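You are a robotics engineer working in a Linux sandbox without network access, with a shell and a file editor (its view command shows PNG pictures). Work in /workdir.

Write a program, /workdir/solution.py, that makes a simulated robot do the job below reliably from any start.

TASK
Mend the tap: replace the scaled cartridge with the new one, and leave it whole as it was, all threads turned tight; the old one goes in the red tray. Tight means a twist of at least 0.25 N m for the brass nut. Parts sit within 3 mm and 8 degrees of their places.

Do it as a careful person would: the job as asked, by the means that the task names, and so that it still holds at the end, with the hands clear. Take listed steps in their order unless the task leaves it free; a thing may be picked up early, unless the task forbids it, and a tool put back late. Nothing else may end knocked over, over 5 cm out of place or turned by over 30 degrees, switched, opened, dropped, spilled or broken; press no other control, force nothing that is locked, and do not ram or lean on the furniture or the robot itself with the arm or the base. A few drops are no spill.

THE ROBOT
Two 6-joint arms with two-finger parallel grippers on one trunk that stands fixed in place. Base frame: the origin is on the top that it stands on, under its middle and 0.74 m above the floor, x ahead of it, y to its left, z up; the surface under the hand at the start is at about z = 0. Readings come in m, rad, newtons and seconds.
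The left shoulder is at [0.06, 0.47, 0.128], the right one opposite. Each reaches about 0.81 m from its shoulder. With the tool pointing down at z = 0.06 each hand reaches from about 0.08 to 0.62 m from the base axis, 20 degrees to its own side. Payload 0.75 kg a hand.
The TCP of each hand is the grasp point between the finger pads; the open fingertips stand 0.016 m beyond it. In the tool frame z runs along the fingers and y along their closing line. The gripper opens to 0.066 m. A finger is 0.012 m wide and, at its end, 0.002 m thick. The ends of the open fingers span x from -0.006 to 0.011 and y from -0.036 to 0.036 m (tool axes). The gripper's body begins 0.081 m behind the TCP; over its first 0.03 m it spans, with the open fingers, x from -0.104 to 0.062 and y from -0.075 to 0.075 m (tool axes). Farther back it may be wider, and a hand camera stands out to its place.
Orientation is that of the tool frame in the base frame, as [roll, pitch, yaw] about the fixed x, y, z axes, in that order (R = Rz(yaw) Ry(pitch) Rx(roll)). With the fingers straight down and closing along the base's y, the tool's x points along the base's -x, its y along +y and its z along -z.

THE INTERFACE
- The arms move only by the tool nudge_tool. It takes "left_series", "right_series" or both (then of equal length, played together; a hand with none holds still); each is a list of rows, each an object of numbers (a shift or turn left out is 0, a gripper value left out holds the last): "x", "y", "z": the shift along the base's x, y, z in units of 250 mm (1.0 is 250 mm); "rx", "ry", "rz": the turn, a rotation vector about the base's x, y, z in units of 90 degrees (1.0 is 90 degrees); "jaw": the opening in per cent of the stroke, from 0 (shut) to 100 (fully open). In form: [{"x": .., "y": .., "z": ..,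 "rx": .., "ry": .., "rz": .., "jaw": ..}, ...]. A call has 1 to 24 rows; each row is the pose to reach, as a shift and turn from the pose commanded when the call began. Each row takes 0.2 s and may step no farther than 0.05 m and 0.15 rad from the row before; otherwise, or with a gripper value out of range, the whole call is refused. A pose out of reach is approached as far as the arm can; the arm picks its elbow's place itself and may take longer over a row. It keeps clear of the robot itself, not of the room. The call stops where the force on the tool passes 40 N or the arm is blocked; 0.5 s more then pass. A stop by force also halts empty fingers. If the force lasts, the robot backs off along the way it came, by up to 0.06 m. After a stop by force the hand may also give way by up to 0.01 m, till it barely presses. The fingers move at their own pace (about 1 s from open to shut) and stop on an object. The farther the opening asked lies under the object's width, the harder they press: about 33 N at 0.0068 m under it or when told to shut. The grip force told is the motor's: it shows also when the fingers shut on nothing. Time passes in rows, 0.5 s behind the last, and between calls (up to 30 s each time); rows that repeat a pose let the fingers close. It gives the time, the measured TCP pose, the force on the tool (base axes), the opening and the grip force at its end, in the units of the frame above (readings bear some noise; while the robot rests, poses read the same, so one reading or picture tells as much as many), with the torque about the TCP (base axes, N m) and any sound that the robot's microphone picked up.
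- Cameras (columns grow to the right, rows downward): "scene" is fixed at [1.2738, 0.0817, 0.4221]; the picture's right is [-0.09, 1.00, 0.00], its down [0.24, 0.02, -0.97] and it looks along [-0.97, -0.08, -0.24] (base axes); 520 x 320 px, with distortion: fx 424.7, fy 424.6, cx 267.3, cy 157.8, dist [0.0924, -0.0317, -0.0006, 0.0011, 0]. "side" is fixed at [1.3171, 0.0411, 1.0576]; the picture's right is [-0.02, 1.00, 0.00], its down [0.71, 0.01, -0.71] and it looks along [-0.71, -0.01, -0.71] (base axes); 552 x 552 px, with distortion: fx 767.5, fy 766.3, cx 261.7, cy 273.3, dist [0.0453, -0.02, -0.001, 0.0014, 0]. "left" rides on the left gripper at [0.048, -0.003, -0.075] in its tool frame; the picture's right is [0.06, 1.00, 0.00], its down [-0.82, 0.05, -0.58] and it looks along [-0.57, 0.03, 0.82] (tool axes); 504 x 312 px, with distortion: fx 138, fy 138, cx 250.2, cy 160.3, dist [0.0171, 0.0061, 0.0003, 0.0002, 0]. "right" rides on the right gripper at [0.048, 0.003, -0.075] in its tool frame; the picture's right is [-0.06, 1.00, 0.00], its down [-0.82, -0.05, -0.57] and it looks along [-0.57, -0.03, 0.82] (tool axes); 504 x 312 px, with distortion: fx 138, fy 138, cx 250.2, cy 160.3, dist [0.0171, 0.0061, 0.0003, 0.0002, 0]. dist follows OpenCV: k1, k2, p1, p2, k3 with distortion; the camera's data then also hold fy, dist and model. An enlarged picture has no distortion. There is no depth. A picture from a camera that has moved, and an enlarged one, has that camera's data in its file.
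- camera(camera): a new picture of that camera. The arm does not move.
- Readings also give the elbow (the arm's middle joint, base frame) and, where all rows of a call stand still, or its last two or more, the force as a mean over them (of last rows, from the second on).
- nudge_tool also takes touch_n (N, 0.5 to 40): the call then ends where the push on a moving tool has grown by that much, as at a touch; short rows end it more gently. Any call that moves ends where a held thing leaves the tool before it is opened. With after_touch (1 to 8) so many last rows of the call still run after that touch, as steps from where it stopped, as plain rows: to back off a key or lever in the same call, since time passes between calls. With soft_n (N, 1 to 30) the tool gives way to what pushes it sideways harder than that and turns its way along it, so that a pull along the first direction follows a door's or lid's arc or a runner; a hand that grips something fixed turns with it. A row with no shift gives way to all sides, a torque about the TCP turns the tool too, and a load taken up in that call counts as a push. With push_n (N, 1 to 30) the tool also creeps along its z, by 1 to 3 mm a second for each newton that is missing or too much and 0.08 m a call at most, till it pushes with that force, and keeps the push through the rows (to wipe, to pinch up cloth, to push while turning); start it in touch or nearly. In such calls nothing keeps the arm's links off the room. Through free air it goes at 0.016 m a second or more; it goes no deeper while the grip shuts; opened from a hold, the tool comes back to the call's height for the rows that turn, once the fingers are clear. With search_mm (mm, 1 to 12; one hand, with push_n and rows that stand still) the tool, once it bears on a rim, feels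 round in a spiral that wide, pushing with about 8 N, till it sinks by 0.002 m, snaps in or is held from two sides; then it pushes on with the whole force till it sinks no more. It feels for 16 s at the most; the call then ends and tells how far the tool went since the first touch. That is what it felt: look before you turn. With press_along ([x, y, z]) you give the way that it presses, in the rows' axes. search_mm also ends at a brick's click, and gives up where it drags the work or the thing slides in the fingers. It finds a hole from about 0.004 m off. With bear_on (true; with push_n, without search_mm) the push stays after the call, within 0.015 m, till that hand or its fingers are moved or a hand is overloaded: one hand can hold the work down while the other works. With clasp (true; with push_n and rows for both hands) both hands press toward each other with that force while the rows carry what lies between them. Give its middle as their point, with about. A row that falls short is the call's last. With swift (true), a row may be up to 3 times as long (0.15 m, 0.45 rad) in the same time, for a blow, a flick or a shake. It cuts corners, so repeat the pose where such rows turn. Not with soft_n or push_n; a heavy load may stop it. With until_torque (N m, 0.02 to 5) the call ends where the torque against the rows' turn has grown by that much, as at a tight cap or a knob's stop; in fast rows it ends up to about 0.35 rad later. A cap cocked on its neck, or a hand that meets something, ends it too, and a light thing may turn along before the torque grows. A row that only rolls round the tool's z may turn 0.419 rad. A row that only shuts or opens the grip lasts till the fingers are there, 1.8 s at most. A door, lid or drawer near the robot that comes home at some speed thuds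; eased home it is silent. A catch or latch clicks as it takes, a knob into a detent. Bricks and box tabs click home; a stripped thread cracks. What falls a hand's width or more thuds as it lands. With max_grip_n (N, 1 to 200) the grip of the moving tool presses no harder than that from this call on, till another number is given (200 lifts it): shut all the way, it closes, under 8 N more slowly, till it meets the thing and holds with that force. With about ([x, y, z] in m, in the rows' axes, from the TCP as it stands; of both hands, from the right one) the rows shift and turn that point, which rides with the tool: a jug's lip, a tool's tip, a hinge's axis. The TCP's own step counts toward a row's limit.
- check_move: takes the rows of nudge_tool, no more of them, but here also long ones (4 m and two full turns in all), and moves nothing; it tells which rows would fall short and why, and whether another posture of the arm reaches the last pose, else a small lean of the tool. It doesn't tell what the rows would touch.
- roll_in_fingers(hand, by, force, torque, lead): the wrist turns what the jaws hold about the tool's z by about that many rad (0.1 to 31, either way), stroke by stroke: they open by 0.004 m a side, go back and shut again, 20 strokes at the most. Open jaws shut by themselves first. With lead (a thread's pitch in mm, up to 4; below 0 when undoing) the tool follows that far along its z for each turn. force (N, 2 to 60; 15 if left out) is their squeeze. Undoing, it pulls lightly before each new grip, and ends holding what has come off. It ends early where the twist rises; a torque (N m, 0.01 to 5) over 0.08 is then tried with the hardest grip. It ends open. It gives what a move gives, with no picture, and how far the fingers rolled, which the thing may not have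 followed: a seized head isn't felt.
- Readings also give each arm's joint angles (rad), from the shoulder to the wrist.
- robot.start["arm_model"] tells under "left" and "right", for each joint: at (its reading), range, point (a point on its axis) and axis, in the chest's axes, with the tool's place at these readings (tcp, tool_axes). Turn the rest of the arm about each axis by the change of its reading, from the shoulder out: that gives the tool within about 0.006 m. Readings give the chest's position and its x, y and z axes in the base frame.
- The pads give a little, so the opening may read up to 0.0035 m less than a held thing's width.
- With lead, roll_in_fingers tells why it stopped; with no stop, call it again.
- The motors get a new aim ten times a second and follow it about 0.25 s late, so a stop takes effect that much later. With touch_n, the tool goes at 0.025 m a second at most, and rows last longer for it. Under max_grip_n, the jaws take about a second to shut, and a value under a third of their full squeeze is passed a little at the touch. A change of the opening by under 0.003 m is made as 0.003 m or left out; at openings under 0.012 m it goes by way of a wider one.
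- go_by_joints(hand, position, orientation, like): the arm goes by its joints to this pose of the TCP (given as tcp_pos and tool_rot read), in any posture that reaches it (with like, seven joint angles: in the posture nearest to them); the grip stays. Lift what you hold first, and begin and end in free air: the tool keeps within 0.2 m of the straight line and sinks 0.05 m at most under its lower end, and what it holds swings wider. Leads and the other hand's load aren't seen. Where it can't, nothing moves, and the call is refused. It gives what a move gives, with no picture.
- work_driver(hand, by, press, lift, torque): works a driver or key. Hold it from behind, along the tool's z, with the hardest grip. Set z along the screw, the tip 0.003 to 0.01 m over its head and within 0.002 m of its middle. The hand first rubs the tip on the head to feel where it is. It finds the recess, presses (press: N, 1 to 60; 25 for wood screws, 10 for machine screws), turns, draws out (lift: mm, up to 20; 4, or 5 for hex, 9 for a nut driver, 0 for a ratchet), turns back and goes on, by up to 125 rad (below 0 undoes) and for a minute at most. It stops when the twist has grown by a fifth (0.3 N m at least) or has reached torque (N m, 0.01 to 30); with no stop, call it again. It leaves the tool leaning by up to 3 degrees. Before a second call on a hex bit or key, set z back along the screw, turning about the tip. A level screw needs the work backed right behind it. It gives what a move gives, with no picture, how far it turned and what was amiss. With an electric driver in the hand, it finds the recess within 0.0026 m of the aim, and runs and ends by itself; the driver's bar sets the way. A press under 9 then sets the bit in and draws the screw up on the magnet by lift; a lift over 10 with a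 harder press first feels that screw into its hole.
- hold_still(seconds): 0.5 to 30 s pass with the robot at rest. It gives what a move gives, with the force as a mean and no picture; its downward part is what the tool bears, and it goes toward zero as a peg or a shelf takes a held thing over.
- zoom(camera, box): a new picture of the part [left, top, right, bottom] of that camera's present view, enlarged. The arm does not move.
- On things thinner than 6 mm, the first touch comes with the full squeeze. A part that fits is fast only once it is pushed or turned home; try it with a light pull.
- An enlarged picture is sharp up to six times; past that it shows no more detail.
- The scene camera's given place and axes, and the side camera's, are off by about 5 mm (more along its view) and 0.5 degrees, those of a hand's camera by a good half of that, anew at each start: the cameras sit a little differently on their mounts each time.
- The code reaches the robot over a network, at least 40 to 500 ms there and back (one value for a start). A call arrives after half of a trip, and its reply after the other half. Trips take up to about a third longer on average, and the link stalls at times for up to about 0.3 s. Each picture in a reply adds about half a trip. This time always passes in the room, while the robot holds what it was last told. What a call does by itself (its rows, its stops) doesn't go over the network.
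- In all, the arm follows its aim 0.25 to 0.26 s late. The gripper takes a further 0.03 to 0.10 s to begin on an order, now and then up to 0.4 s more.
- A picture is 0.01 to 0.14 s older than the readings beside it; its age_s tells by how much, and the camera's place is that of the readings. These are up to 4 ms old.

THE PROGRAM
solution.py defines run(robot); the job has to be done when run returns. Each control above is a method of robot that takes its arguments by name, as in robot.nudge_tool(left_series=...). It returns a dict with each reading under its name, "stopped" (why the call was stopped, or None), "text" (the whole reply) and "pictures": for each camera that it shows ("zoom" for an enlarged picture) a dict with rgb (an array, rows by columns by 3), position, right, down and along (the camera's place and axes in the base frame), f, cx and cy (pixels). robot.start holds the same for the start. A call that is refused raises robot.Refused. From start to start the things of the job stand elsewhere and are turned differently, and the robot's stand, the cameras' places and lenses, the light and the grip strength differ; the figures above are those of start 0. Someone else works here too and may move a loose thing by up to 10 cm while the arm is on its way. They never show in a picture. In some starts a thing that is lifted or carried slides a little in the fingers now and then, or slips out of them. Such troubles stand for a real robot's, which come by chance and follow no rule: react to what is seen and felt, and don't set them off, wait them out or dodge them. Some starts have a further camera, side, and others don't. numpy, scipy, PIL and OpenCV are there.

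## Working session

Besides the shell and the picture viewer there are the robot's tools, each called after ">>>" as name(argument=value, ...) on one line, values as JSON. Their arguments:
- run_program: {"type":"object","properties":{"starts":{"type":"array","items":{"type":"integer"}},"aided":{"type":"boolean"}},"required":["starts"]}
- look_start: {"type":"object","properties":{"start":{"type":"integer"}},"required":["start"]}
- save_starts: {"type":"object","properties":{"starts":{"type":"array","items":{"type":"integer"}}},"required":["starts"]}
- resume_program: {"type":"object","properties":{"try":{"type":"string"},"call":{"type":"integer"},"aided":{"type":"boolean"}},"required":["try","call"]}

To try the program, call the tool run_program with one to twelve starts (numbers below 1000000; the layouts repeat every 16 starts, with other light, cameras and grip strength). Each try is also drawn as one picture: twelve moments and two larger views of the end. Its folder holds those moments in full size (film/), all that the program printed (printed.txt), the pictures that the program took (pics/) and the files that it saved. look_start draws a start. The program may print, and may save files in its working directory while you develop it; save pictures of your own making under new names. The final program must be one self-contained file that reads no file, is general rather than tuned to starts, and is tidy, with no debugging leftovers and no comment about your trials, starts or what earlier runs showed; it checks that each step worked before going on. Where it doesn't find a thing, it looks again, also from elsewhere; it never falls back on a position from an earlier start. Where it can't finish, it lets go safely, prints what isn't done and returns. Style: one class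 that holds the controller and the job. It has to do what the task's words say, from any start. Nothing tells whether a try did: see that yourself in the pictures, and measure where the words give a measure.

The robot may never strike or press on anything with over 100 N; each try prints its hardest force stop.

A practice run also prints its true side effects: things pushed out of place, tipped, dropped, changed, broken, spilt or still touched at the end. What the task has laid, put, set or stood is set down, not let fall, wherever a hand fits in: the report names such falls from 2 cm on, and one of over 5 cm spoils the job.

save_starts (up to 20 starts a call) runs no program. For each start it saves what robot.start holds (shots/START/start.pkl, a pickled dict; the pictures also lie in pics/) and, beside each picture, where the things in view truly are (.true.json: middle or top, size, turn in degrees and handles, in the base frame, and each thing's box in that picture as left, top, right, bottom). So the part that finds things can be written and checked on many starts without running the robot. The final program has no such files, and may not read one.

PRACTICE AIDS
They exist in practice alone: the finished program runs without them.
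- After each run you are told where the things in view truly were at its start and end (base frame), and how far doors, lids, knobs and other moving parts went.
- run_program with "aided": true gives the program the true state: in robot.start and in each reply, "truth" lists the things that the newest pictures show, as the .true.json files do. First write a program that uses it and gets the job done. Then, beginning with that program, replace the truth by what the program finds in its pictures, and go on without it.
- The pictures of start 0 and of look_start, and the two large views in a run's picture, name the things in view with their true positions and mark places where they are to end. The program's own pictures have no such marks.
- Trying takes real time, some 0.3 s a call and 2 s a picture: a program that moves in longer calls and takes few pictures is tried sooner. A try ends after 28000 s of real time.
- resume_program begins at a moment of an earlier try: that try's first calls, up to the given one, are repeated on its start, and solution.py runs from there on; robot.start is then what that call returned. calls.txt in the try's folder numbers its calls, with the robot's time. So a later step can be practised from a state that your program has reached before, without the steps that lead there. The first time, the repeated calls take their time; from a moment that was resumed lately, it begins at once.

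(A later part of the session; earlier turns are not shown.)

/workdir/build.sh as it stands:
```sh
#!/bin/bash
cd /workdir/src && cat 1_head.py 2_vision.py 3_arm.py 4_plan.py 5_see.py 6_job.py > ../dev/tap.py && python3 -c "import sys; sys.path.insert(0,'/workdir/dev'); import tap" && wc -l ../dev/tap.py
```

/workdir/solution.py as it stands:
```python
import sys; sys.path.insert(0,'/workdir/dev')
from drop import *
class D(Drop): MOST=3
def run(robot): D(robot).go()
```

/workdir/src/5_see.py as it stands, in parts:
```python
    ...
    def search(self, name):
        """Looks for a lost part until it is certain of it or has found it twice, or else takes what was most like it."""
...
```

>>> run_program(starts=[5,6,21,22,37,38,0,1,2,3,9,15], aided=true)

```text
start 5: the program ran to its end; ended at 1209 s after 539 calls; force stops 0; side effects: none; picture: runs/063_start5/film.png
truly, at the start (base frame, m): new cartridge middle [0.356, 0.052, 0.039], turned 97.0 degrees; cover dome middle [0.262, -0.099, 0.104], turned 45.0 degrees; tap lever middle [0.287, -0.073, 0.14], turned 45.0 degrees; red tray top [0.12, -0.205, 0.012], turned 45.0 degrees; folded t-shirt middle [0.361, 0.675, 0.036], turned 46.0 degrees; folded t-shirt middle [0.365, 0.667, 0.015], turned 44.0 degrees; pile board middle [0.366, 0.666, 0.003], turned 45.0 degrees; tap leaflet middle [0.226, 0.195, 0.133], turned 49.0 degrees; tap body middle [0.281, -0.079, 0.054], turned 45.0 degrees; red tray middle [0.12, -0.205, 0.018], turned 45.0 degrees; blue work mat middle [0.276, -0.092, 0.004], turned 45.0 degrees
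truly, at the end (base frame, m): new cartridge middle [0.262, -0.099, 0.105], turned 45.0 degrees; cover dome middle [0.262, -0.099, 0.104], turned -132.0 degrees; tap lever middle [0.287, -0.073, 0.14], turned 45.0 degrees; scaled cartridge middle [0.125, -0.211, 0.043], turned 75.0 degrees; red tray top [0.12, -0.205, 0.012], turned 45.0 degrees; tap leaflet middle [0.226, 0.195, 0.133], turned 49.0 degrees; red tray middle [0.12, -0.205, 0.018], turned 45.0 degrees; tap body middle [0.281, -0.079, 0.054], turned 45.0 degrees; blue work mat middle [0.276, -0.092, 0.004], turned 45.0 degrees; folded t-shirt middle [0.361, 0.675, 0.036], turned 46.0 degrees
dropped lever
dropped lever
dropped dome
The tap is mended.
[539 1209s] end; cpu 129 s

start 6: the program ran to its end; ended at 922 s after 549 calls; force stops 0; side effects: none; picture: runs/063_start6/film.png
truly, at the start (base frame, m): new cartridge middle [0.426, 0.055, 0.039], turned 103.0 degrees; cover dome middle [0.262, -0.099, 0.104], turned 45.0 degrees; tap lever middle [0.287, -0.073, 0.14], turned 45.0 degrees; red tray top [0.12, -0.205, 0.012], turned 45.0 degrees; tap body middle [0.281, -0.079, 0.054], turned 45.0 degrees; blue work mat middle [0.276, -0.092, 0.004], turned 45.0 degrees; red tray middle [0.12, -0.205, 0.018], turned 45.0 degrees; folded t-shirt middle [0.361, 0.675, 0.036], turned 46.0 degrees; folded t-shirt middle [0.365, 0.667, 0.015], turned 44.0 degrees; pile board middle [0.366, 0.666, 0.003], turned 45.0 degrees; tap leaflet middle [0.21, 0.204, 0.133], turned 36.0 degrees; drawer front middle [0.298, -0.205, -0.107], turned -45.0 degrees; siphon cap middle [0.269, -0.105, -0.122], turned -45.0 degrees
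truly, at the end (base frame, m): new cartridge middle [0.261, -0.099, 0.105], turned 45.0 degrees; cover dome middle [0.261, -0.098, 0.104], turned -68.0 degrees; tap lever middle [0.286, -0.073, 0.14], turned 46.0 degrees; scaled cartridge middle [0.122, -0.211, 0.043], turned 76.0 degrees; red tray top [0.12, -0.205, 0.012], turned 45.0 degrees; tap leaflet middle [0.21, 0.204, 0.133], turned 36.0 degrees; red tray middle [0.12, -0.205, 0.018], turned 45.0 degrees; tap body middle [0.281, -0.079, 0.054], turned 45.0 degrees; blue work mat middle [0.276, -0.092, 0.004], turned 45.0 degrees; folded t-shirt middle [0.361, 0.675, 0.036], turned 46.0 degrees
dropped dome
dropped old cartridge
the fingers didn't get the new cartridge
the nut isn't where it was
dropped nut
The tap is mended.
[549 922s] end; cpu 119 s

start 21: the program ran to its end; ended at 894 s after 474 calls; force stops 0; side effects: none; picture: runs/063_start21/film.png
truly, at the start (base frame, m): new cartridge middle [0.356, 0.052, 0.039], turned 97.0 degrees; cover dome middle [0.262, -0.099, 0.104], turned 45.0 degrees; tap lever middle [0.287, -0.073, 0.14], turned 45.0 degrees; red tray top [0.12, -0.205, 0.012], turned 45.0 degrees; folded t-shirt middle [0.361, 0.675, 0.036], turned 46.0 degrees; tap body middle [0.281, -0.079, 0.054], turned 45.0 degrees; folded t-shirt middle [0.365, 0.667, 0.015], turned 44.0 degrees; pile board middle [0.366, 0.666, 0.003], turned 45.0 degrees; red tray middle [0.12, -0.205, 0.018], turned 45.0 degrees; blue work mat middle [0.276, -0.092, 0.004], turned 45.0 degrees; tap leaflet middle [0.226, 0.195, 0.133], turned 49.0 degrees
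truly, at the end (base frame, m): new cartridge middle [0.265, -0.1, 0.105], turned 47.0 degrees; cover dome middle [0.266, -0.099, 0.104], turned 86.0 degrees; tap lever middle [0.289, -0.072, 0.14], turned 48.0 degrees; scaled cartridge middle [0.126, -0.211, 0.043], turned 75.0 degrees; red tray top [0.12, -0.205, 0.012], turned 45.0 degrees; tap leaflet middle [0.226, 0.195, 0.133], turned 49.0 degrees; red tray middle [0.12, -0.205, 0.018], turned 45.0 degrees; tap body middle [0.284, -0.079, 0.054], turned 47.0 degrees; blue work mat middle [0.276, -0.092, 0.004], turned 45.0 degrees; folded t-shirt middle [0.361, 0.675, 0.036], turned 46.0 degrees
dropped dome
dropped nut
dropped nut
The tap is mended.
[474 894s] end; cpu 95 s

start 22: the program ran to its end; ended at 1021 s after 484 calls; force stops 0; side effects: none; picture: runs/063_start22/film.png
truly, at the start (base frame, m): new cartridge middle [0.426, 0.055, 0.039], turned 103.0 degrees; cover dome middle [0.262, -0.099, 0.104], turned 45.0 degrees; tap lever middle [0.287, -0.073, 0.14], turned 45.0 degrees; red tray top [0.12, -0.205, 0.012], turned 45.0 degrees; folded t-shirt middle [0.361, 0.675, 0.036], turned 46.0 degrees; tap body middle [0.281, -0.079, 0.054], turned 45.0 degrees; folded t-shirt middle [0.365, 0.667, 0.015], turned 44.0 degrees; red tray middle [0.12, -0.205, 0.018], turned 45.0 degrees; pile board middle [0.366, 0.666, 0.003], turned 45.0 degrees; blue work mat middle [0.276, -0.092, 0.004], turned 45.0 degrees; tap leaflet middle [0.21, 0.204, 0.133], turned 36.0 degrees
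truly, at the end (base frame, m): new cartridge middle [0.262, -0.1, 0.105], turned -135.0 degrees; cover dome middle [0.262, -0.1, 0.104], turned -165.0 degrees; tap lever middle [0.287, -0.074, 0.14], turned 45.0 degrees; scaled cartridge middle [0.124, -0.212, 0.043], turned 75.0 degrees; red tray top [0.12, -0.205, 0.012], turned 45.0 degrees; tap leaflet middle [0.21, 0.204, 0.133], turned 36.0 degrees; red tray middle [0.12, -0.205, 0.018], turned 45.0 degrees; tap body middle [0.282, -0.08, 0.054], turned 45.0 degrees; blue work mat middle [0.276, -0.092, 0.004], turned 45.0 degrees; folded t-shirt middle [0.361, 0.675, 0.036], turned 46.0 degrees
dropped lever
dropped dome
dropped nut
the new cartridge sits too high
The tap is mended.
[484 1021s] end; cpu 99 s

start 37: the program ran to its end; ended at 902 s after 499 calls; force stops 0; side effects: none; picture: runs/063_start37/film.png
truly, at the start (base frame, m): new cartridge middle [0.356, 0.052, 0.039], turned 97.0 degrees; cover dome middle [0.262, -0.099, 0.104], turned 45.0 degrees; tap lever middle [0.287, -0.073, 0.14], turned 45.0 degrees; red tray top [0.12, -0.205, 0.012], turned 45.0 degrees; tap body middle [0.281, -0.079, 0.054], turned 45.0 degrees; blue work mat middle [0.276, -0.092, 0.004], turned 45.0 degrees; folded t-shirt middle [0.361, 0.675, 0.036], turned 46.0 degrees; red tray middle [0.12, -0.205, 0.018], turned 45.0 degrees; folded t-shirt middle [0.365, 0.667, 0.015], turned 44.0 degrees; pile board middle [0.366, 0.666, 0.003], turned 45.0 degrees; tap leaflet middle [0.226, 0.195, 0.133], turned 49.0 degrees
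truly, at the end (base frame, m): new cartridge middle [0.262, -0.098, 0.105], turned 45.0 degrees; cover dome middle [0.261, -0.099, 0.104], turned 45.0 degrees; tap lever middle [0.287, -0.073, 0.14], turned 46.0 degrees; scaled cartridge middle [0.127, -0.212, 0.043], turned 75.0 degrees; red tray top [0.12, -0.205, 0.012], turned 45.0 degrees; tap leaflet middle [0.226, 0.195, 0.133], turned 49.0 degrees; red tray middle [0.12, -0.205, 0.018], turned 45.0 degrees; tap body middle [0.282, -0.079, 0.054], turned 45.0 degrees; blue work mat middle [0.276, -0.092, 0.004], turned 45.0 degrees; folded t-shirt middle [0.361, 0.675, 0.036], turned 46.0 degrees
dropped nut
dropped nut
dropped new cartridge
the nut isn't where it was
The tap is mended.
[499 902s] end; cpu 103 s

start 38: the program ran to its end; ended at 1074 s after 576 calls; force stops 0; side effects: none; picture: runs/063_start38/film.png
truly, at the start (base frame, m): new cartridge middle [0.426, 0.055, 0.039], turned 103.0 degrees; cover dome middle [0.262, -0.099, 0.104], turned 45.0 degrees; tap lever middle [0.287, -0.073, 0.14], turned 45.0 degrees; red tray top [0.12, -0.205, 0.012], turned 45.0 degrees; folded t-shirt middle [0.361, 0.675, 0.036], turned 46.0 degrees; folded t-shirt middle [0.365, 0.667, 0.015], turned 44.0 degrees; pile board middle [0.366, 0.666, 0.003], turned 45.0 degrees; tap leaflet middle [0.21, 0.204, 0.133], turned 36.0 degrees; tap body middle [0.281, -0.079, 0.054], turned 45.0 degrees; red tray middle [0.12, -0.205, 0.018], turned 45.0 degrees; blue work mat middle [0.276, -0.092, 0.004], turned 45.0 degrees
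truly, at the end (base frame, m): new cartridge middle [0.263, -0.099, 0.105], turned -133.0 degrees; cover dome middle [0.263, -0.098, 0.104], turned 45.0 degrees; tap lever middle [0.288, -0.072, 0.14], turned 46.0 degrees; scaled cartridge middle [0.111, -0.211, 0.03], turned 135.0 degrees; red tray top [0.12, -0.205, 0.012], turned 45.0 degrees; tap leaflet middle [0.21, 0.204, 0.133], turned 36.0 degrees; red tray middle [0.12, -0.205, 0.018], turned 45.0 degrees; tap body middle [0.282, -0.078, 0.054], turned 46.0 degrees; blue work mat middle [0.276, -0.091, 0.004], turned 45.0 degrees; folded t-shirt middle [0.361, 0.675, 0.036], turned 46.0 degrees
dropped old cartridge
the old cartridge is to be taken another way
the old cartridge slipped out of the fingers
dropped new cartridge
dropped new cartridge
the new cartridge sits too high
The tap is mended.
[576 1074s] end; cpu 126 s

start 0: the program ran to its end; ended at 1026 s after 487 calls; force stops 0; side effects: none; picture: runs/063_start0/film.png
truly, at the start (base frame, m): new cartridge middle [0.331, 0.107, 0.039], turned 154.0 degrees; cover dome middle [0.453, -0.092, 0.104], turned 135.0 degrees; tap lever middle [0.427, -0.066, 0.14], turned 135.0 degrees; red tray top [0.559, -0.233, 0.012], turned 135.0 degrees; tap leaflet middle [0.196, -0.208, 0.133], turned 148.0 degrees; tap body middle [0.433, -0.072, 0.054], turned 135.0 degrees; blue work mat middle [0.445, -0.078, 0.004], turned 135.0 degrees; red tray middle [0.559, -0.233, 0.018], turned 135.0 degrees
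truly, at the end (base frame, m): new cartridge middle [0.453, -0.091, 0.105], turned 136.0 degrees; cover dome middle [0.453, -0.092, 0.104], turned 136.0 degrees; tap lever middle [0.427, -0.067, 0.14], turned 136.0 degrees; scaled cartridge middle [0.555, -0.239, 0.043], turned 105.0 degrees; red tray top [0.559, -0.233, 0.012], turned 135.0 degrees; tap leaflet middle [0.196, -0.208, 0.133], turned 148.0 degrees; charcoal towel middle [0.089, -0.709, 0.408], its own corners [[0.239, -0.838, 0.268], [-0.034, -0.573, 0.265], [-0.056, -0.581, 0.271], [0.202, -0.849, 0.265]], 9% lying open; yellow t-shirt middle [0.348, -0.652, 0.036], its own corners (two of the hem, then the upper outer ends) [[0.398, -0.581, 0.006], [0.357, -0.649, 0.005], [0.244, -0.616, 0.005], [0.441, -0.664, 0.005]], the middle of its top edge [0.265, -0.696, 0.006], 20% lying open; washing tub middle [0.342, -0.645, 0.043], turned 135.0 degrees; tap body middle [0.433, -0.072, 0.054], turned 135.0 degrees; red tray middle [0.559, -0.233, 0.018], turned 135.0 degrees
dropped dome
dropped old cartridge
dropped nut
The tap is mended.
[487 1026s] end; cpu 94 s

start 1: the program ran to its end; ended at 1244 s after 625 calls; force stops 0; side effects: none; picture: runs/063_start1/film.png
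truly, at the start (base frame, m): new cartridge middle [0.308, 0.102, 0.039], turned -44.0 degrees; cover dome middle [0.453, -0.092, 0.104], turned 135.0 degrees; tap lever middle [0.427, -0.066, 0.14], turned 135.0 degrees; red tray top [0.559, -0.233, 0.012], turned 135.0 degrees; tap leaflet middle [0.172, -0.22, 0.133], turned 129.0 degrees; tap body middle [0.433, -0.072, 0.054], turned 135.0 degrees; blue work mat middle [0.445, -0.078, 0.004], turned 135.0 degrees; red tray middle [0.559, -0.233, 0.018], turned 135.0 degrees
truly, at the end (base frame, m): new cartridge middle [0.453, -0.091, 0.105], turned -44.0 degrees; cover dome middle [0.454, -0.091, 0.104], turned -105.0 degrees; tap lever middle [0.428, -0.066, 0.14], turned 134.0 degrees; scaled cartridge middle [0.556, -0.24, 0.043], turned 105.0 degrees; red tray top [0.559, -0.233, 0.012], turned 135.0 degrees; tap leaflet middle [0.172, -0.22, 0.133], turned 129.0 degrees; charcoal towel middle [0.089, -0.709, 0.408], its own corners [[0.239, -0.838, 0.268], [-0.034, -0.573, 0.265], [-0.056, -0.581, 0.271], [0.202, -0.849, 0.265]], 9% lying open; yellow t-shirt middle [0.348, -0.652, 0.036], its own corners (two of the hem, then the upper outer ends) [[0.398, -0.581, 0.006], [0.357, -0.649, 0.005], [0.244, -0.616, 0.005], [0.441, -0.664, 0.005]], the middle of its top edge [0.265, -0.696, 0.006], 20% lying open; tap body middle [0.433, -0.072, 0.054], turned 135.0 degrees; washing tub middle [0.342, -0.645, 0.043], turned 135.0 degrees; red tray middle [0.559, -0.233, 0.018], turned 135.0 degrees
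dropped lever
the lever is to be taken another way
dropped dome
the dome is to be taken another way
dropped dome
The tap is mended.
[625 1244s] end; cpu 159 s

start 2: the program ran to its end; ended at 1118 s after 651 calls; force stops 0; side effects: none; picture: runs/063_start2/film.png
truly, at the start (base frame, m): new cartridge middle [0.331, 0.147, 0.039], turned -169.0 degrees; cover dome middle [0.453, -0.092, 0.104], turned 135.0 degrees; tap lever middle [0.427, -0.066, 0.14], turned 135.0 degrees; red tray top [0.559, -0.233, 0.012], turned 135.0 degrees; tap leaflet middle [0.205, -0.199, 0.133], turned 136.0 degrees; tap body middle [0.433, -0.072, 0.054], turned 135.0 degrees; blue work mat middle [0.445, -0.078, 0.004], turned 135.0 degrees; red tray middle [0.559, -0.233, 0.018], turned 135.0 degrees
truly, at the end (base frame, m): new cartridge middle [0.452, -0.092, 0.105], turned 134.0 degrees; cover dome middle [0.452, -0.092, 0.104], turned 134.0 degrees; tap lever middle [0.427, -0.066, 0.14], turned 135.0 degrees; scaled cartridge middle [0.552, -0.239, 0.043], turned 105.0 degrees; red tray top [0.559, -0.233, 0.012], turned 135.0 degrees; tap leaflet middle [0.205, -0.199, 0.133], turned 136.0 degrees; charcoal towel middle [0.089, -0.709, 0.408], its own corners [[0.239, -0.838, 0.268], [-0.034, -0.573, 0.265], [-0.055, -0.581, 0.271], [0.202, -0.849, 0.265]], 9% lying open; yellow t-shirt middle [0.348, -0.652, 0.036], its own corners (two of the hem, then the upper outer ends) [[0.398, -0.581, 0.006], [0.357, -0.649, 0.005], [0.244, -0.616, 0.005], [0.441, -0.664, 0.005]], the middle of its top edge [0.265, -0.696, 0.006], 20% lying open; washing tub middle [0.342, -0.645, 0.043], turned 135.0 degrees; tap body middle [0.433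, -0.072, 0.054], turned 135.0 degrees; red tray middle [0.559, -0.233, 0.018], turned 135.0 degrees
dropped lever
dropped lever
dropped lever
the lever is to be taken another way
The tap is mended.
[651 1118s] end; cpu 142 s

start 3: the program ran to its end; ended at 894 s after 546 calls; force stops 0; side effects: none; picture: runs/063_start3/film.png
truly, at the start (base frame, m): new cartridge middle [0.342, 0.089, 0.039], turned -152.0 degrees; cover dome middle [0.453, -0.092, 0.104], turned 135.0 degrees; tap lever middle [0.427, -0.066, 0.14], turned 135.0 degrees; red tray top [0.559, -0.233, 0.012], turned 135.0 degrees; tap leaflet middle [0.2, -0.191, 0.133], turned 139.0 degrees; tap body middle [0.433, -0.072, 0.054], turned 135.0 degrees; blue work mat middle [0.445, -0.078, 0.004], turned 135.0 degrees; red tray middle [0.559, -0.233, 0.018], turned 135.0 degrees
truly, at the end (base frame, m): new cartridge middle [0.453, -0.093, 0.105], turned 135.0 degrees; cover dome middle [0.453, -0.092, 0.104], turned 135.0 degrees; tap lever middle [0.427, -0.067, 0.14], turned 135.0 degrees; scaled cartridge middle [0.554, -0.24, 0.043], turned 105.0 degrees; red tray top [0.559, -0.233, 0.012], turned 135.0 degrees; tap leaflet middle [0.2, -0.191, 0.133], turned 139.0 degrees; charcoal towel middle [0.089, -0.709, 0.408], its own corners [[0.239, -0.838, 0.268], [-0.034, -0.573, 0.265], [-0.056, -0.581, 0.271], [0.202, -0.849, 0.265]], 9% lying open; yellow t-shirt middle [0.348, -0.652, 0.036], its own corners (two of the hem, then the upper outer ends) [[0.398, -0.581, 0.006], [0.357, -0.649, 0.005], [0.244, -0.616, 0.005], [0.441, -0.664, 0.005]], the middle of its top edge [0.265, -0.696, 0.006], 20% lying open; tap body middle [0.433, -0.072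, 0.054], turned 135.0 degrees; washing tub middle [0.342, -0.645, 0.043], turned 135.0 degrees; red tray middle [0.559, -0.233, 0.018], turned 135.0 degrees
dropped lever
dropped nut
dropped new cartridge
The tap is mended.
[546 894s] end; cpu 102 s

start 9: the program ran to its end; ended at 1139 s after 666 calls; force stops 0; side effects: none; picture: runs/063_start9/film.png
truly, at the start (base frame, m): new cartridge middle [0.491, 0.108, 0.017], turned 127.0 degrees; cover dome middle [0.453, -0.092, 0.104], turned 135.0 degrees; tap lever middle [0.427, -0.066, 0.14], turned 135.0 degrees; red tray top [0.559, -0.233, 0.012], turned 135.0 degrees; tap leaflet middle [0.186, -0.24, 0.133], turned 130.0 degrees; tap body middle [0.433, -0.072, 0.054], turned 135.0 degrees; blue work mat middle [0.445, -0.078, 0.004], turned 135.0 degrees; red tray middle [0.559, -0.233, 0.018], turned 135.0 degrees
truly, at the end (base frame, m): new cartridge middle [0.454, -0.092, 0.105], turned -45.0 degrees; cover dome middle [0.453, -0.092, 0.104], turned -64.0 degrees; brass nut middle [0.453, -0.092, 0.102], turned -81.0 degrees; tap lever middle [0.428, -0.066, 0.14], turned 134.0 degrees; scaled cartridge middle [0.554, -0.24, 0.043], turned 105.0 degrees; red tray top [0.559, -0.233, 0.012], turned 135.0 degrees; tap leaflet middle [0.186, -0.24, 0.133], turned 130.0 degrees; yellow t-shirt middle [0.348, -0.652, 0.036], its own corners (two of the hem, then the upper outer ends) [[0.398, -0.581, 0.006], [0.357, -0.649, 0.005], [0.244, -0.616, 0.005], [0.441, -0.664, 0.005]], the middle of its top edge [0.265, -0.696, 0.006], 20% lying open; tap body middle [0.433, -0.072, 0.054], turned 135.0 degrees; washing tub middle [0.342, -0.645, 0.043], turned 135.0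 degrees; red tray middle [0.559, -0.233, 0.018], turned 135.0 degrees
the new cartridge is to be taken another way
dropped lever
dropped dome
dropped new cartridge
the new cartridge sits too high
the dome slipped out of the fingers
The tap is mended.
[666 1139s] end; cpu 130 s

start 15: the program ran to its end; ended at 906 s after 556 calls; force stops 0; side effects: none; picture: runs/063_start15/film.png
truly, at the start (base frame, m): new cartridge middle [0.448, 0.154, 0.017], turned -68.0 degrees; cover dome middle [0.453, -0.092, 0.104], turned 135.0 degrees; tap lever middle [0.427, -0.066, 0.14], turned 135.0 degrees; red tray top [0.559, -0.233, 0.012], turned 135.0 degrees; tap leaflet middle [0.212, -0.2, 0.133], turned 131.0 degrees; tap body middle [0.433, -0.072, 0.054], turned 135.0 degrees; blue work mat middle [0.445, -0.078, 0.004], turned 135.0 degrees; red tray middle [0.559, -0.233, 0.018], turned 135.0 degrees
truly, at the end (base frame, m): new cartridge middle [0.453, -0.091, 0.105], turned 135.0 degrees; cover dome middle [0.453, -0.092, 0.104], turned 135.0 degrees; tap lever middle [0.427, -0.067, 0.14], turned 135.0 degrees; scaled cartridge middle [0.553, -0.238, 0.043], turned 105.0 degrees; red tray top [0.559, -0.233, 0.012], turned 135.0 degrees; tap leaflet middle [0.212, -0.2, 0.133], turned 131.0 degrees; charcoal towel middle [0.089, -0.709, 0.408], its own corners [[0.239, -0.837, 0.268], [-0.03, -0.57, 0.264], [-0.056, -0.58, 0.271], [0.202, -0.849, 0.265]], 9% lying open; yellow t-shirt middle [0.348, -0.652, 0.036], its own corners (two of the hem, then the upper outer ends) [[0.398, -0.581, 0.006], [0.357, -0.649, 0.005], [0.244, -0.616, 0.005], [0.441, -0.664, 0.005]], the middle of its top edge [0.265, -0.696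, 0.006], 20% lying open; washing tub middle [0.342, -0.645, 0.043], turned 135.0 degrees; tap body middle [0.433, -0.072, 0.054], turned 135.0 degrees; red tray middle [0.559, -0.233, 0.018], turned 135.0 degrees
dropped new cartridge
dropped new cartridge
dropped lever
The tap is mended.
[556 906s] end; cpu 101 s
```

```bash
cd /workdir; cat > dev/x4.py <<'EOF'
import re,glob,sys,numpy as np
for pat in sys.argv[1:]:
    good=[];bad=[];ns=ne=z=0
    for f in sorted(glob.glob(f'/workdir/runs/{pat}_start*/full.txt')):
        for l in open(f):
            if '] search ' in l: ns+=1
            m=re.search(r'examine (.*?) (\d\.\d\d) spot \[.*?\] (?:tilt (\d+)/(\d+) err \[(.*?)\])?',l)
            if not m: continue
            ne+=1; z+=m[2]=='0.00'
            if m[5] is None or 'stale' in l: continue
            e=np.linalg.norm(np.array(m[5].split(),float)); s=float(m[2])
            if s>=.55: (good if e<9 else bad).append((f.split('/')[3],m[1],s,round(e),m[3],m[4]))
    print(pat,'searches',ns,'examines',ne,'zero',z,'good',len(good),'bad',len(bad)); 
    for b in bad[:12]: print('   ',b)
EOF
python3 dev/x4.py 063; grep -l "DROP" runs/*/full.txt | cut -d/ -f2 | cut -d_ -f1 | uniq -c | tail -5
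```

```text
063 searches 60 examines 67 zero 1 good 62 bad 2
    ('063_start1', 'dome', 0.56, 188, '113', '180')
    ('063_start1', 'dome', 0.59, 188, '5', '180')
     10 034
     12 039
     12 040
     12 047
     12 063
```

```bash
cd /workdir; sed -n 196,281p src/4_plan.py; sed -n 180,222p src/6_job.py; sed -n 291,330p src/6_job.py
```

```text
        return cost

    @staticmethod
    def spun(name, targets, tool):
        """Tilted targets for a round part, spun about its axis so that the tool is as upright as may be."""
        if PARTS[name].period == TURN or targets[0, 2, 2] > 0.99:
            return targets
        return targets @ flat(0, 0, -np.arctan2(tool[1, 2], tool[0, 2]))

    def best_target(self, hand, name, grasp, targets, cost=0.0):
        """The merit of the best of the target poses for a part so held (above 0 if the hand gets there), and that pose."""
        targets = self.spun(name, targets, grasp.tool)
        ease = self.ease(hand, targets @ grasp.tool, opening_for(grasp.width), [name])
        merit = np.where(ease > 0, 1 + ease - cost, ease)
        return merit.max(), targets[merit.argmax()]

    def best_grasp(self, hand, name, source, ways, targets, cost=0.0):
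        """The merit of the best of these ways to take a part at source and bring it to a target, and that grasp."""
        choices, merits = [], [(-np.inf, None)]
        for tools, width in ways:
            ease = self.ease(hand, source @ tools, opening_for(width), [name], overhang=True)
            pinching = self.clearance(put(source @ tools, hand_points(width)[hand_points(width)[:, 2] > -0.02]), [name], True).min(-1) < 0
            ease[pinching] = ease[pinching].clip(None, -0.01)
            unseen = 0.003 * np.abs(tools[..., 0, 1]) * (name == "lever")  # a finger would hide the handle
            ease -= (ease > 0) * np.minimum(0.2 * self.sag(name, source, tools) + unseen, 0.9 * ease)
            for row in np.flatnonzero(ease.max(1) > -0.005):
                tool = tools[row, ease[row].argmax()]
                if self.off_floor(self.spun(name, targets[:1], tool) @ tool, opening_for(width)) > -0.004:
                    choices.append((ease[row].max(), Grasp(tool, width)))
        for ease, grasp in sorted(choices, key=lambda choice: -choice[0])[:60]:
            if ease < min(merits[0][0], 0) or sum(merit > 0 for merit, _ in merits) > 9:
                break
            merit = self.best_target(hand, name, grasp, targets, cost)[0]
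            merits.append((ease + merit if min(ease, merit) > 0 else min(ease, merit), grasp))
            merits.sort(key=lambda pair: -pair[0])
        return merits[0]

    def entries(self, name):
        """The poses from which a part can go down onto the tap, with their costs: the dome had best be turned as it was.
        The cartridge's feet straddle a rib only one way round: if it stood too high in the tap, it goes in a quarter turn on."""
        part, plate = PARTS[name], self.where("plate")
        yaws = around(round(TURN / part.period) if part.period else 12)
        if name == NEW and self.wrong_yaw is not None:
            yaws = yaws[np.abs(np.sin(yaws - self.wrong_yaw)) > 0.7]
        return plate @ flat(0, 0, yaws, part.entry + 0.005), 0.005 * (name == "dome") * (yaws != 0)

    def way_to_tap(self, name):
        """The grasp by which the working hand can carry a loose part straight to the tap, or None."""
        source = self.loose[name]
        merit, grasp = self.best_grasp(self.worker, name, source, grasps(name, True), *self.entries(name))
        return grasp if merit > -0.002 and source[2, 2] > 0.9 else None

    def way_to_berth(self, name, hands, source, ways):
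        """The hand and the grasp by which a part at source gets to the best kind of berth that it can."""
        found, merit = [], -np.inf
        for poses, cost in self.berths(name):
            few = some(poses, 1200)
            found += [(*self.best_grasp(hand, name, source, ways, poses[few], cost[few]), hand) for hand in hands]
            merit, grasp, hand = max(found, key=lambda way: way[0] + 0.003 * (way[0] > 0 and way[2] == self.worker))
            if merit > -0.002:
                break
        if merit < -0.005:
            raise GiveUp(f"no hand can get at the {name}")
        return hand, grasp

    def berth(self):
        """Where to set down the held part, as it is held."""
        found = []
        for poses, cost in self.berths(self.held):
            found.append(self.best_target(self.hand, self.held, Grasp(inv(self.hold), self.held_width), poses, cost))
            if found[-1][0] > -0.003:
                break
        return max(found, key=lambda pair: pair[0])[1]

    def way_out(self, name):
        """The shift that frees a part just taken: upward, or sideways from under the spout."""
        T, others = self.pose_of(name), self.things(["spout"])
        P = put(T, shape(name))
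        if not ((self.clearance(P, others) < 0.002) & (self.clearance(P, others, True) > 0.002)).any():
            return 0.015 * UP
        shifts = np.vstack([circle(far, 0.004, 16) for far in (0.02, 0.04, 0.06, 0.08)])
        moving = np.vstack([P, put(self.tool(), hand_points(self.held_width))])
        along = self.clearance(moving + np.linspace(0.003 * UP, shifts, 8)[..., None, :], overhang=True).min((0, 2))
        after = self.room_around(name, pose(p=shifts) @ T) - 0.004
        hand = self.ease(self.hand, pose(p=shifts) @ self.tool(), self.held_width)
        return shifts[(along.clip(None, 0.004) + after.clip(None, 0) + hand.clip(None, 0) - 0.01 * length(shifts)).argmax()]
    def over_tap(self, yaw, z, dx=0.0, dy=0.0):
        """The tool pose that puts the held part at that height over the tap's axis, so turned."""
        return self.where("plate") @ flat(dx, dy, yaw, z) @ inv(self.hold)

    def line_up(self, name):
        """Brings the held part just over the tap; gives its turn there."""
        merit, entry = self.best_target(self.hand, name, Grasp(inv(self.hold), self.held_width), *self.entries(name))
        yaw = yaw_of(inv(self.where("plate")) @ entry)
        if merit > -0.004:
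            self.travel(entry @ inv(self.hold))
        for _ in range(2):
            self.see()
            self.measure_hold()
            tool = self.over_tap(yaw, entry[2, 3])
            if self.ease(self.hand, tool[None], self.held_width) < -0.004:
                raise Retry(f"the {name} has swung in the fingers")
            self.settle(tool)
        return yaw

    def lower(self, yaw):
        """Lowers the held part toward its seat a little at a time, circling where it rests on a rim.
        Gives how far above its seat it stays."""
        def height():
            return self.pose_of(self.held)[2, 3]

        def caught(z):
            """High up, where there is no rim to rest on, the hand may just trail."""
            return height() - max(z, rest) > (0.0025 if height() < rest + 0.028 else 0.012)

        rest = PARTS[self.held].seat + THREAD_LENGTH * (self.held == "nut")
        ring = np.vstack([circle(0.0015, 0, 8), circle(0.003, 0, 12), [[0, 0, 0]]])[:, :2]
        for z in np.linspace(height(), rest - 0.003, int((height() - rest) / 0.007) + 3)[1:]:
            self.move(self.over_tap(yaw, z), 0.006, touching=True)
            if caught(z):
                q = self.joints(self.hand)
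                self.follow([self.joints_for(self.over_tap(yaw, z, *offset), q) for offset in ring], touching=True)
                if caught(z):
                    break
        self.relax()
        return height() - rest

    # ---- The nut ----

    def take_off(self, name):
        """Lifts a part off the tap and sets it down: the old cartridge in the tray, the others on the mat."""
        if name in self.on_tap:
            if name == "nut":
                self.undo_nut()
            grasp = self.way_to_berth(name, [self.worker], self.entries(name)[0][0], grasps(name, True))[1]
            self.reach_onto_tap(name, grasp)
            self.close_on(name, grasp)
            self.draw_off(name)
            self.set_down()
        self.stow(name)

    def put_on(self, name):
        """Carries a loose part to the tap, sets it on its seat and looks whether it sits right."""
        if name not in self.on_tap:
            if not self.way_to_tap(name):
                self.stow(name)
            self.take_over(self.worker)
            self.pick_up(name, self.way_to_tap(name))
            self.sounds = ""
            for _ in range(3):
                yaw = self.line_up(name)
                if self.lower(yaw) < {NEW: 0.008, "nut": 0.003}.get(name, 0.005):
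                    break
                self.move(self.over_tap(yaw, PARTS[name].entry + 0.005))
            else:
                raise Retry(f"the {name} doesn't go onto its seat")
            self.on_tap[name] = flat(0, 0, yaw if PARTS[name].period else 0)
            self.let_go()
            self.doubt("plate", 0.001, 0.01)
        self.see()
        rise = self.rise_of(name)
        if rise > PARTS[name].leeway:
            if name == NEW and rise < 0.007:
                self.wrong_yaw = yaw_of(self.on_tap[name])
            self.loose[name] = lifted(self.pose_of(name), rise)
            del self.on_tap[name]
            raise Retry(f"the {name} sits too high")

    def push_lever_home(self):
```

```bash
cd /workdir && ./build.sh && cp dev/tap.py solution.py && python3 -m py_compile solution.py && (python3 -m pyflakes solution.py 2>/dev/null; true); grep -n -i -E "truth|open\(|pickle|imread|imwrite|sys\.|trial|earlier|debug|TODO|start [0-9]" solution.py; grep -n "print(" solution.py; grep -n "^class \|^import\|^from" solution.py; awk 'length>140' solution.py | wc -l; md5sum solution.py
```

```text
1907 ../dev/tap.py
1865:                print(f"{trouble}; trying again")
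1896:            print("The tap is mended.")
1898:            print(f"Stopped: {reason}. Not done: {', '.join(step[0] for step in steps)}.")
2:from collections import namedtuple
3:from contextlib import suppress
4:from functools import lru_cache
6:import cv2
7:import numpy as np
8:from scipy.ndimage import gaussian_filter1d
9:from scipy.spatial.transform import Rotation
90:class Retry(Exception):
94:class GiveUp(Exception):
604:class TapMender:
0
df6587b591114ba246a27c25e49b806f  solution.py
```

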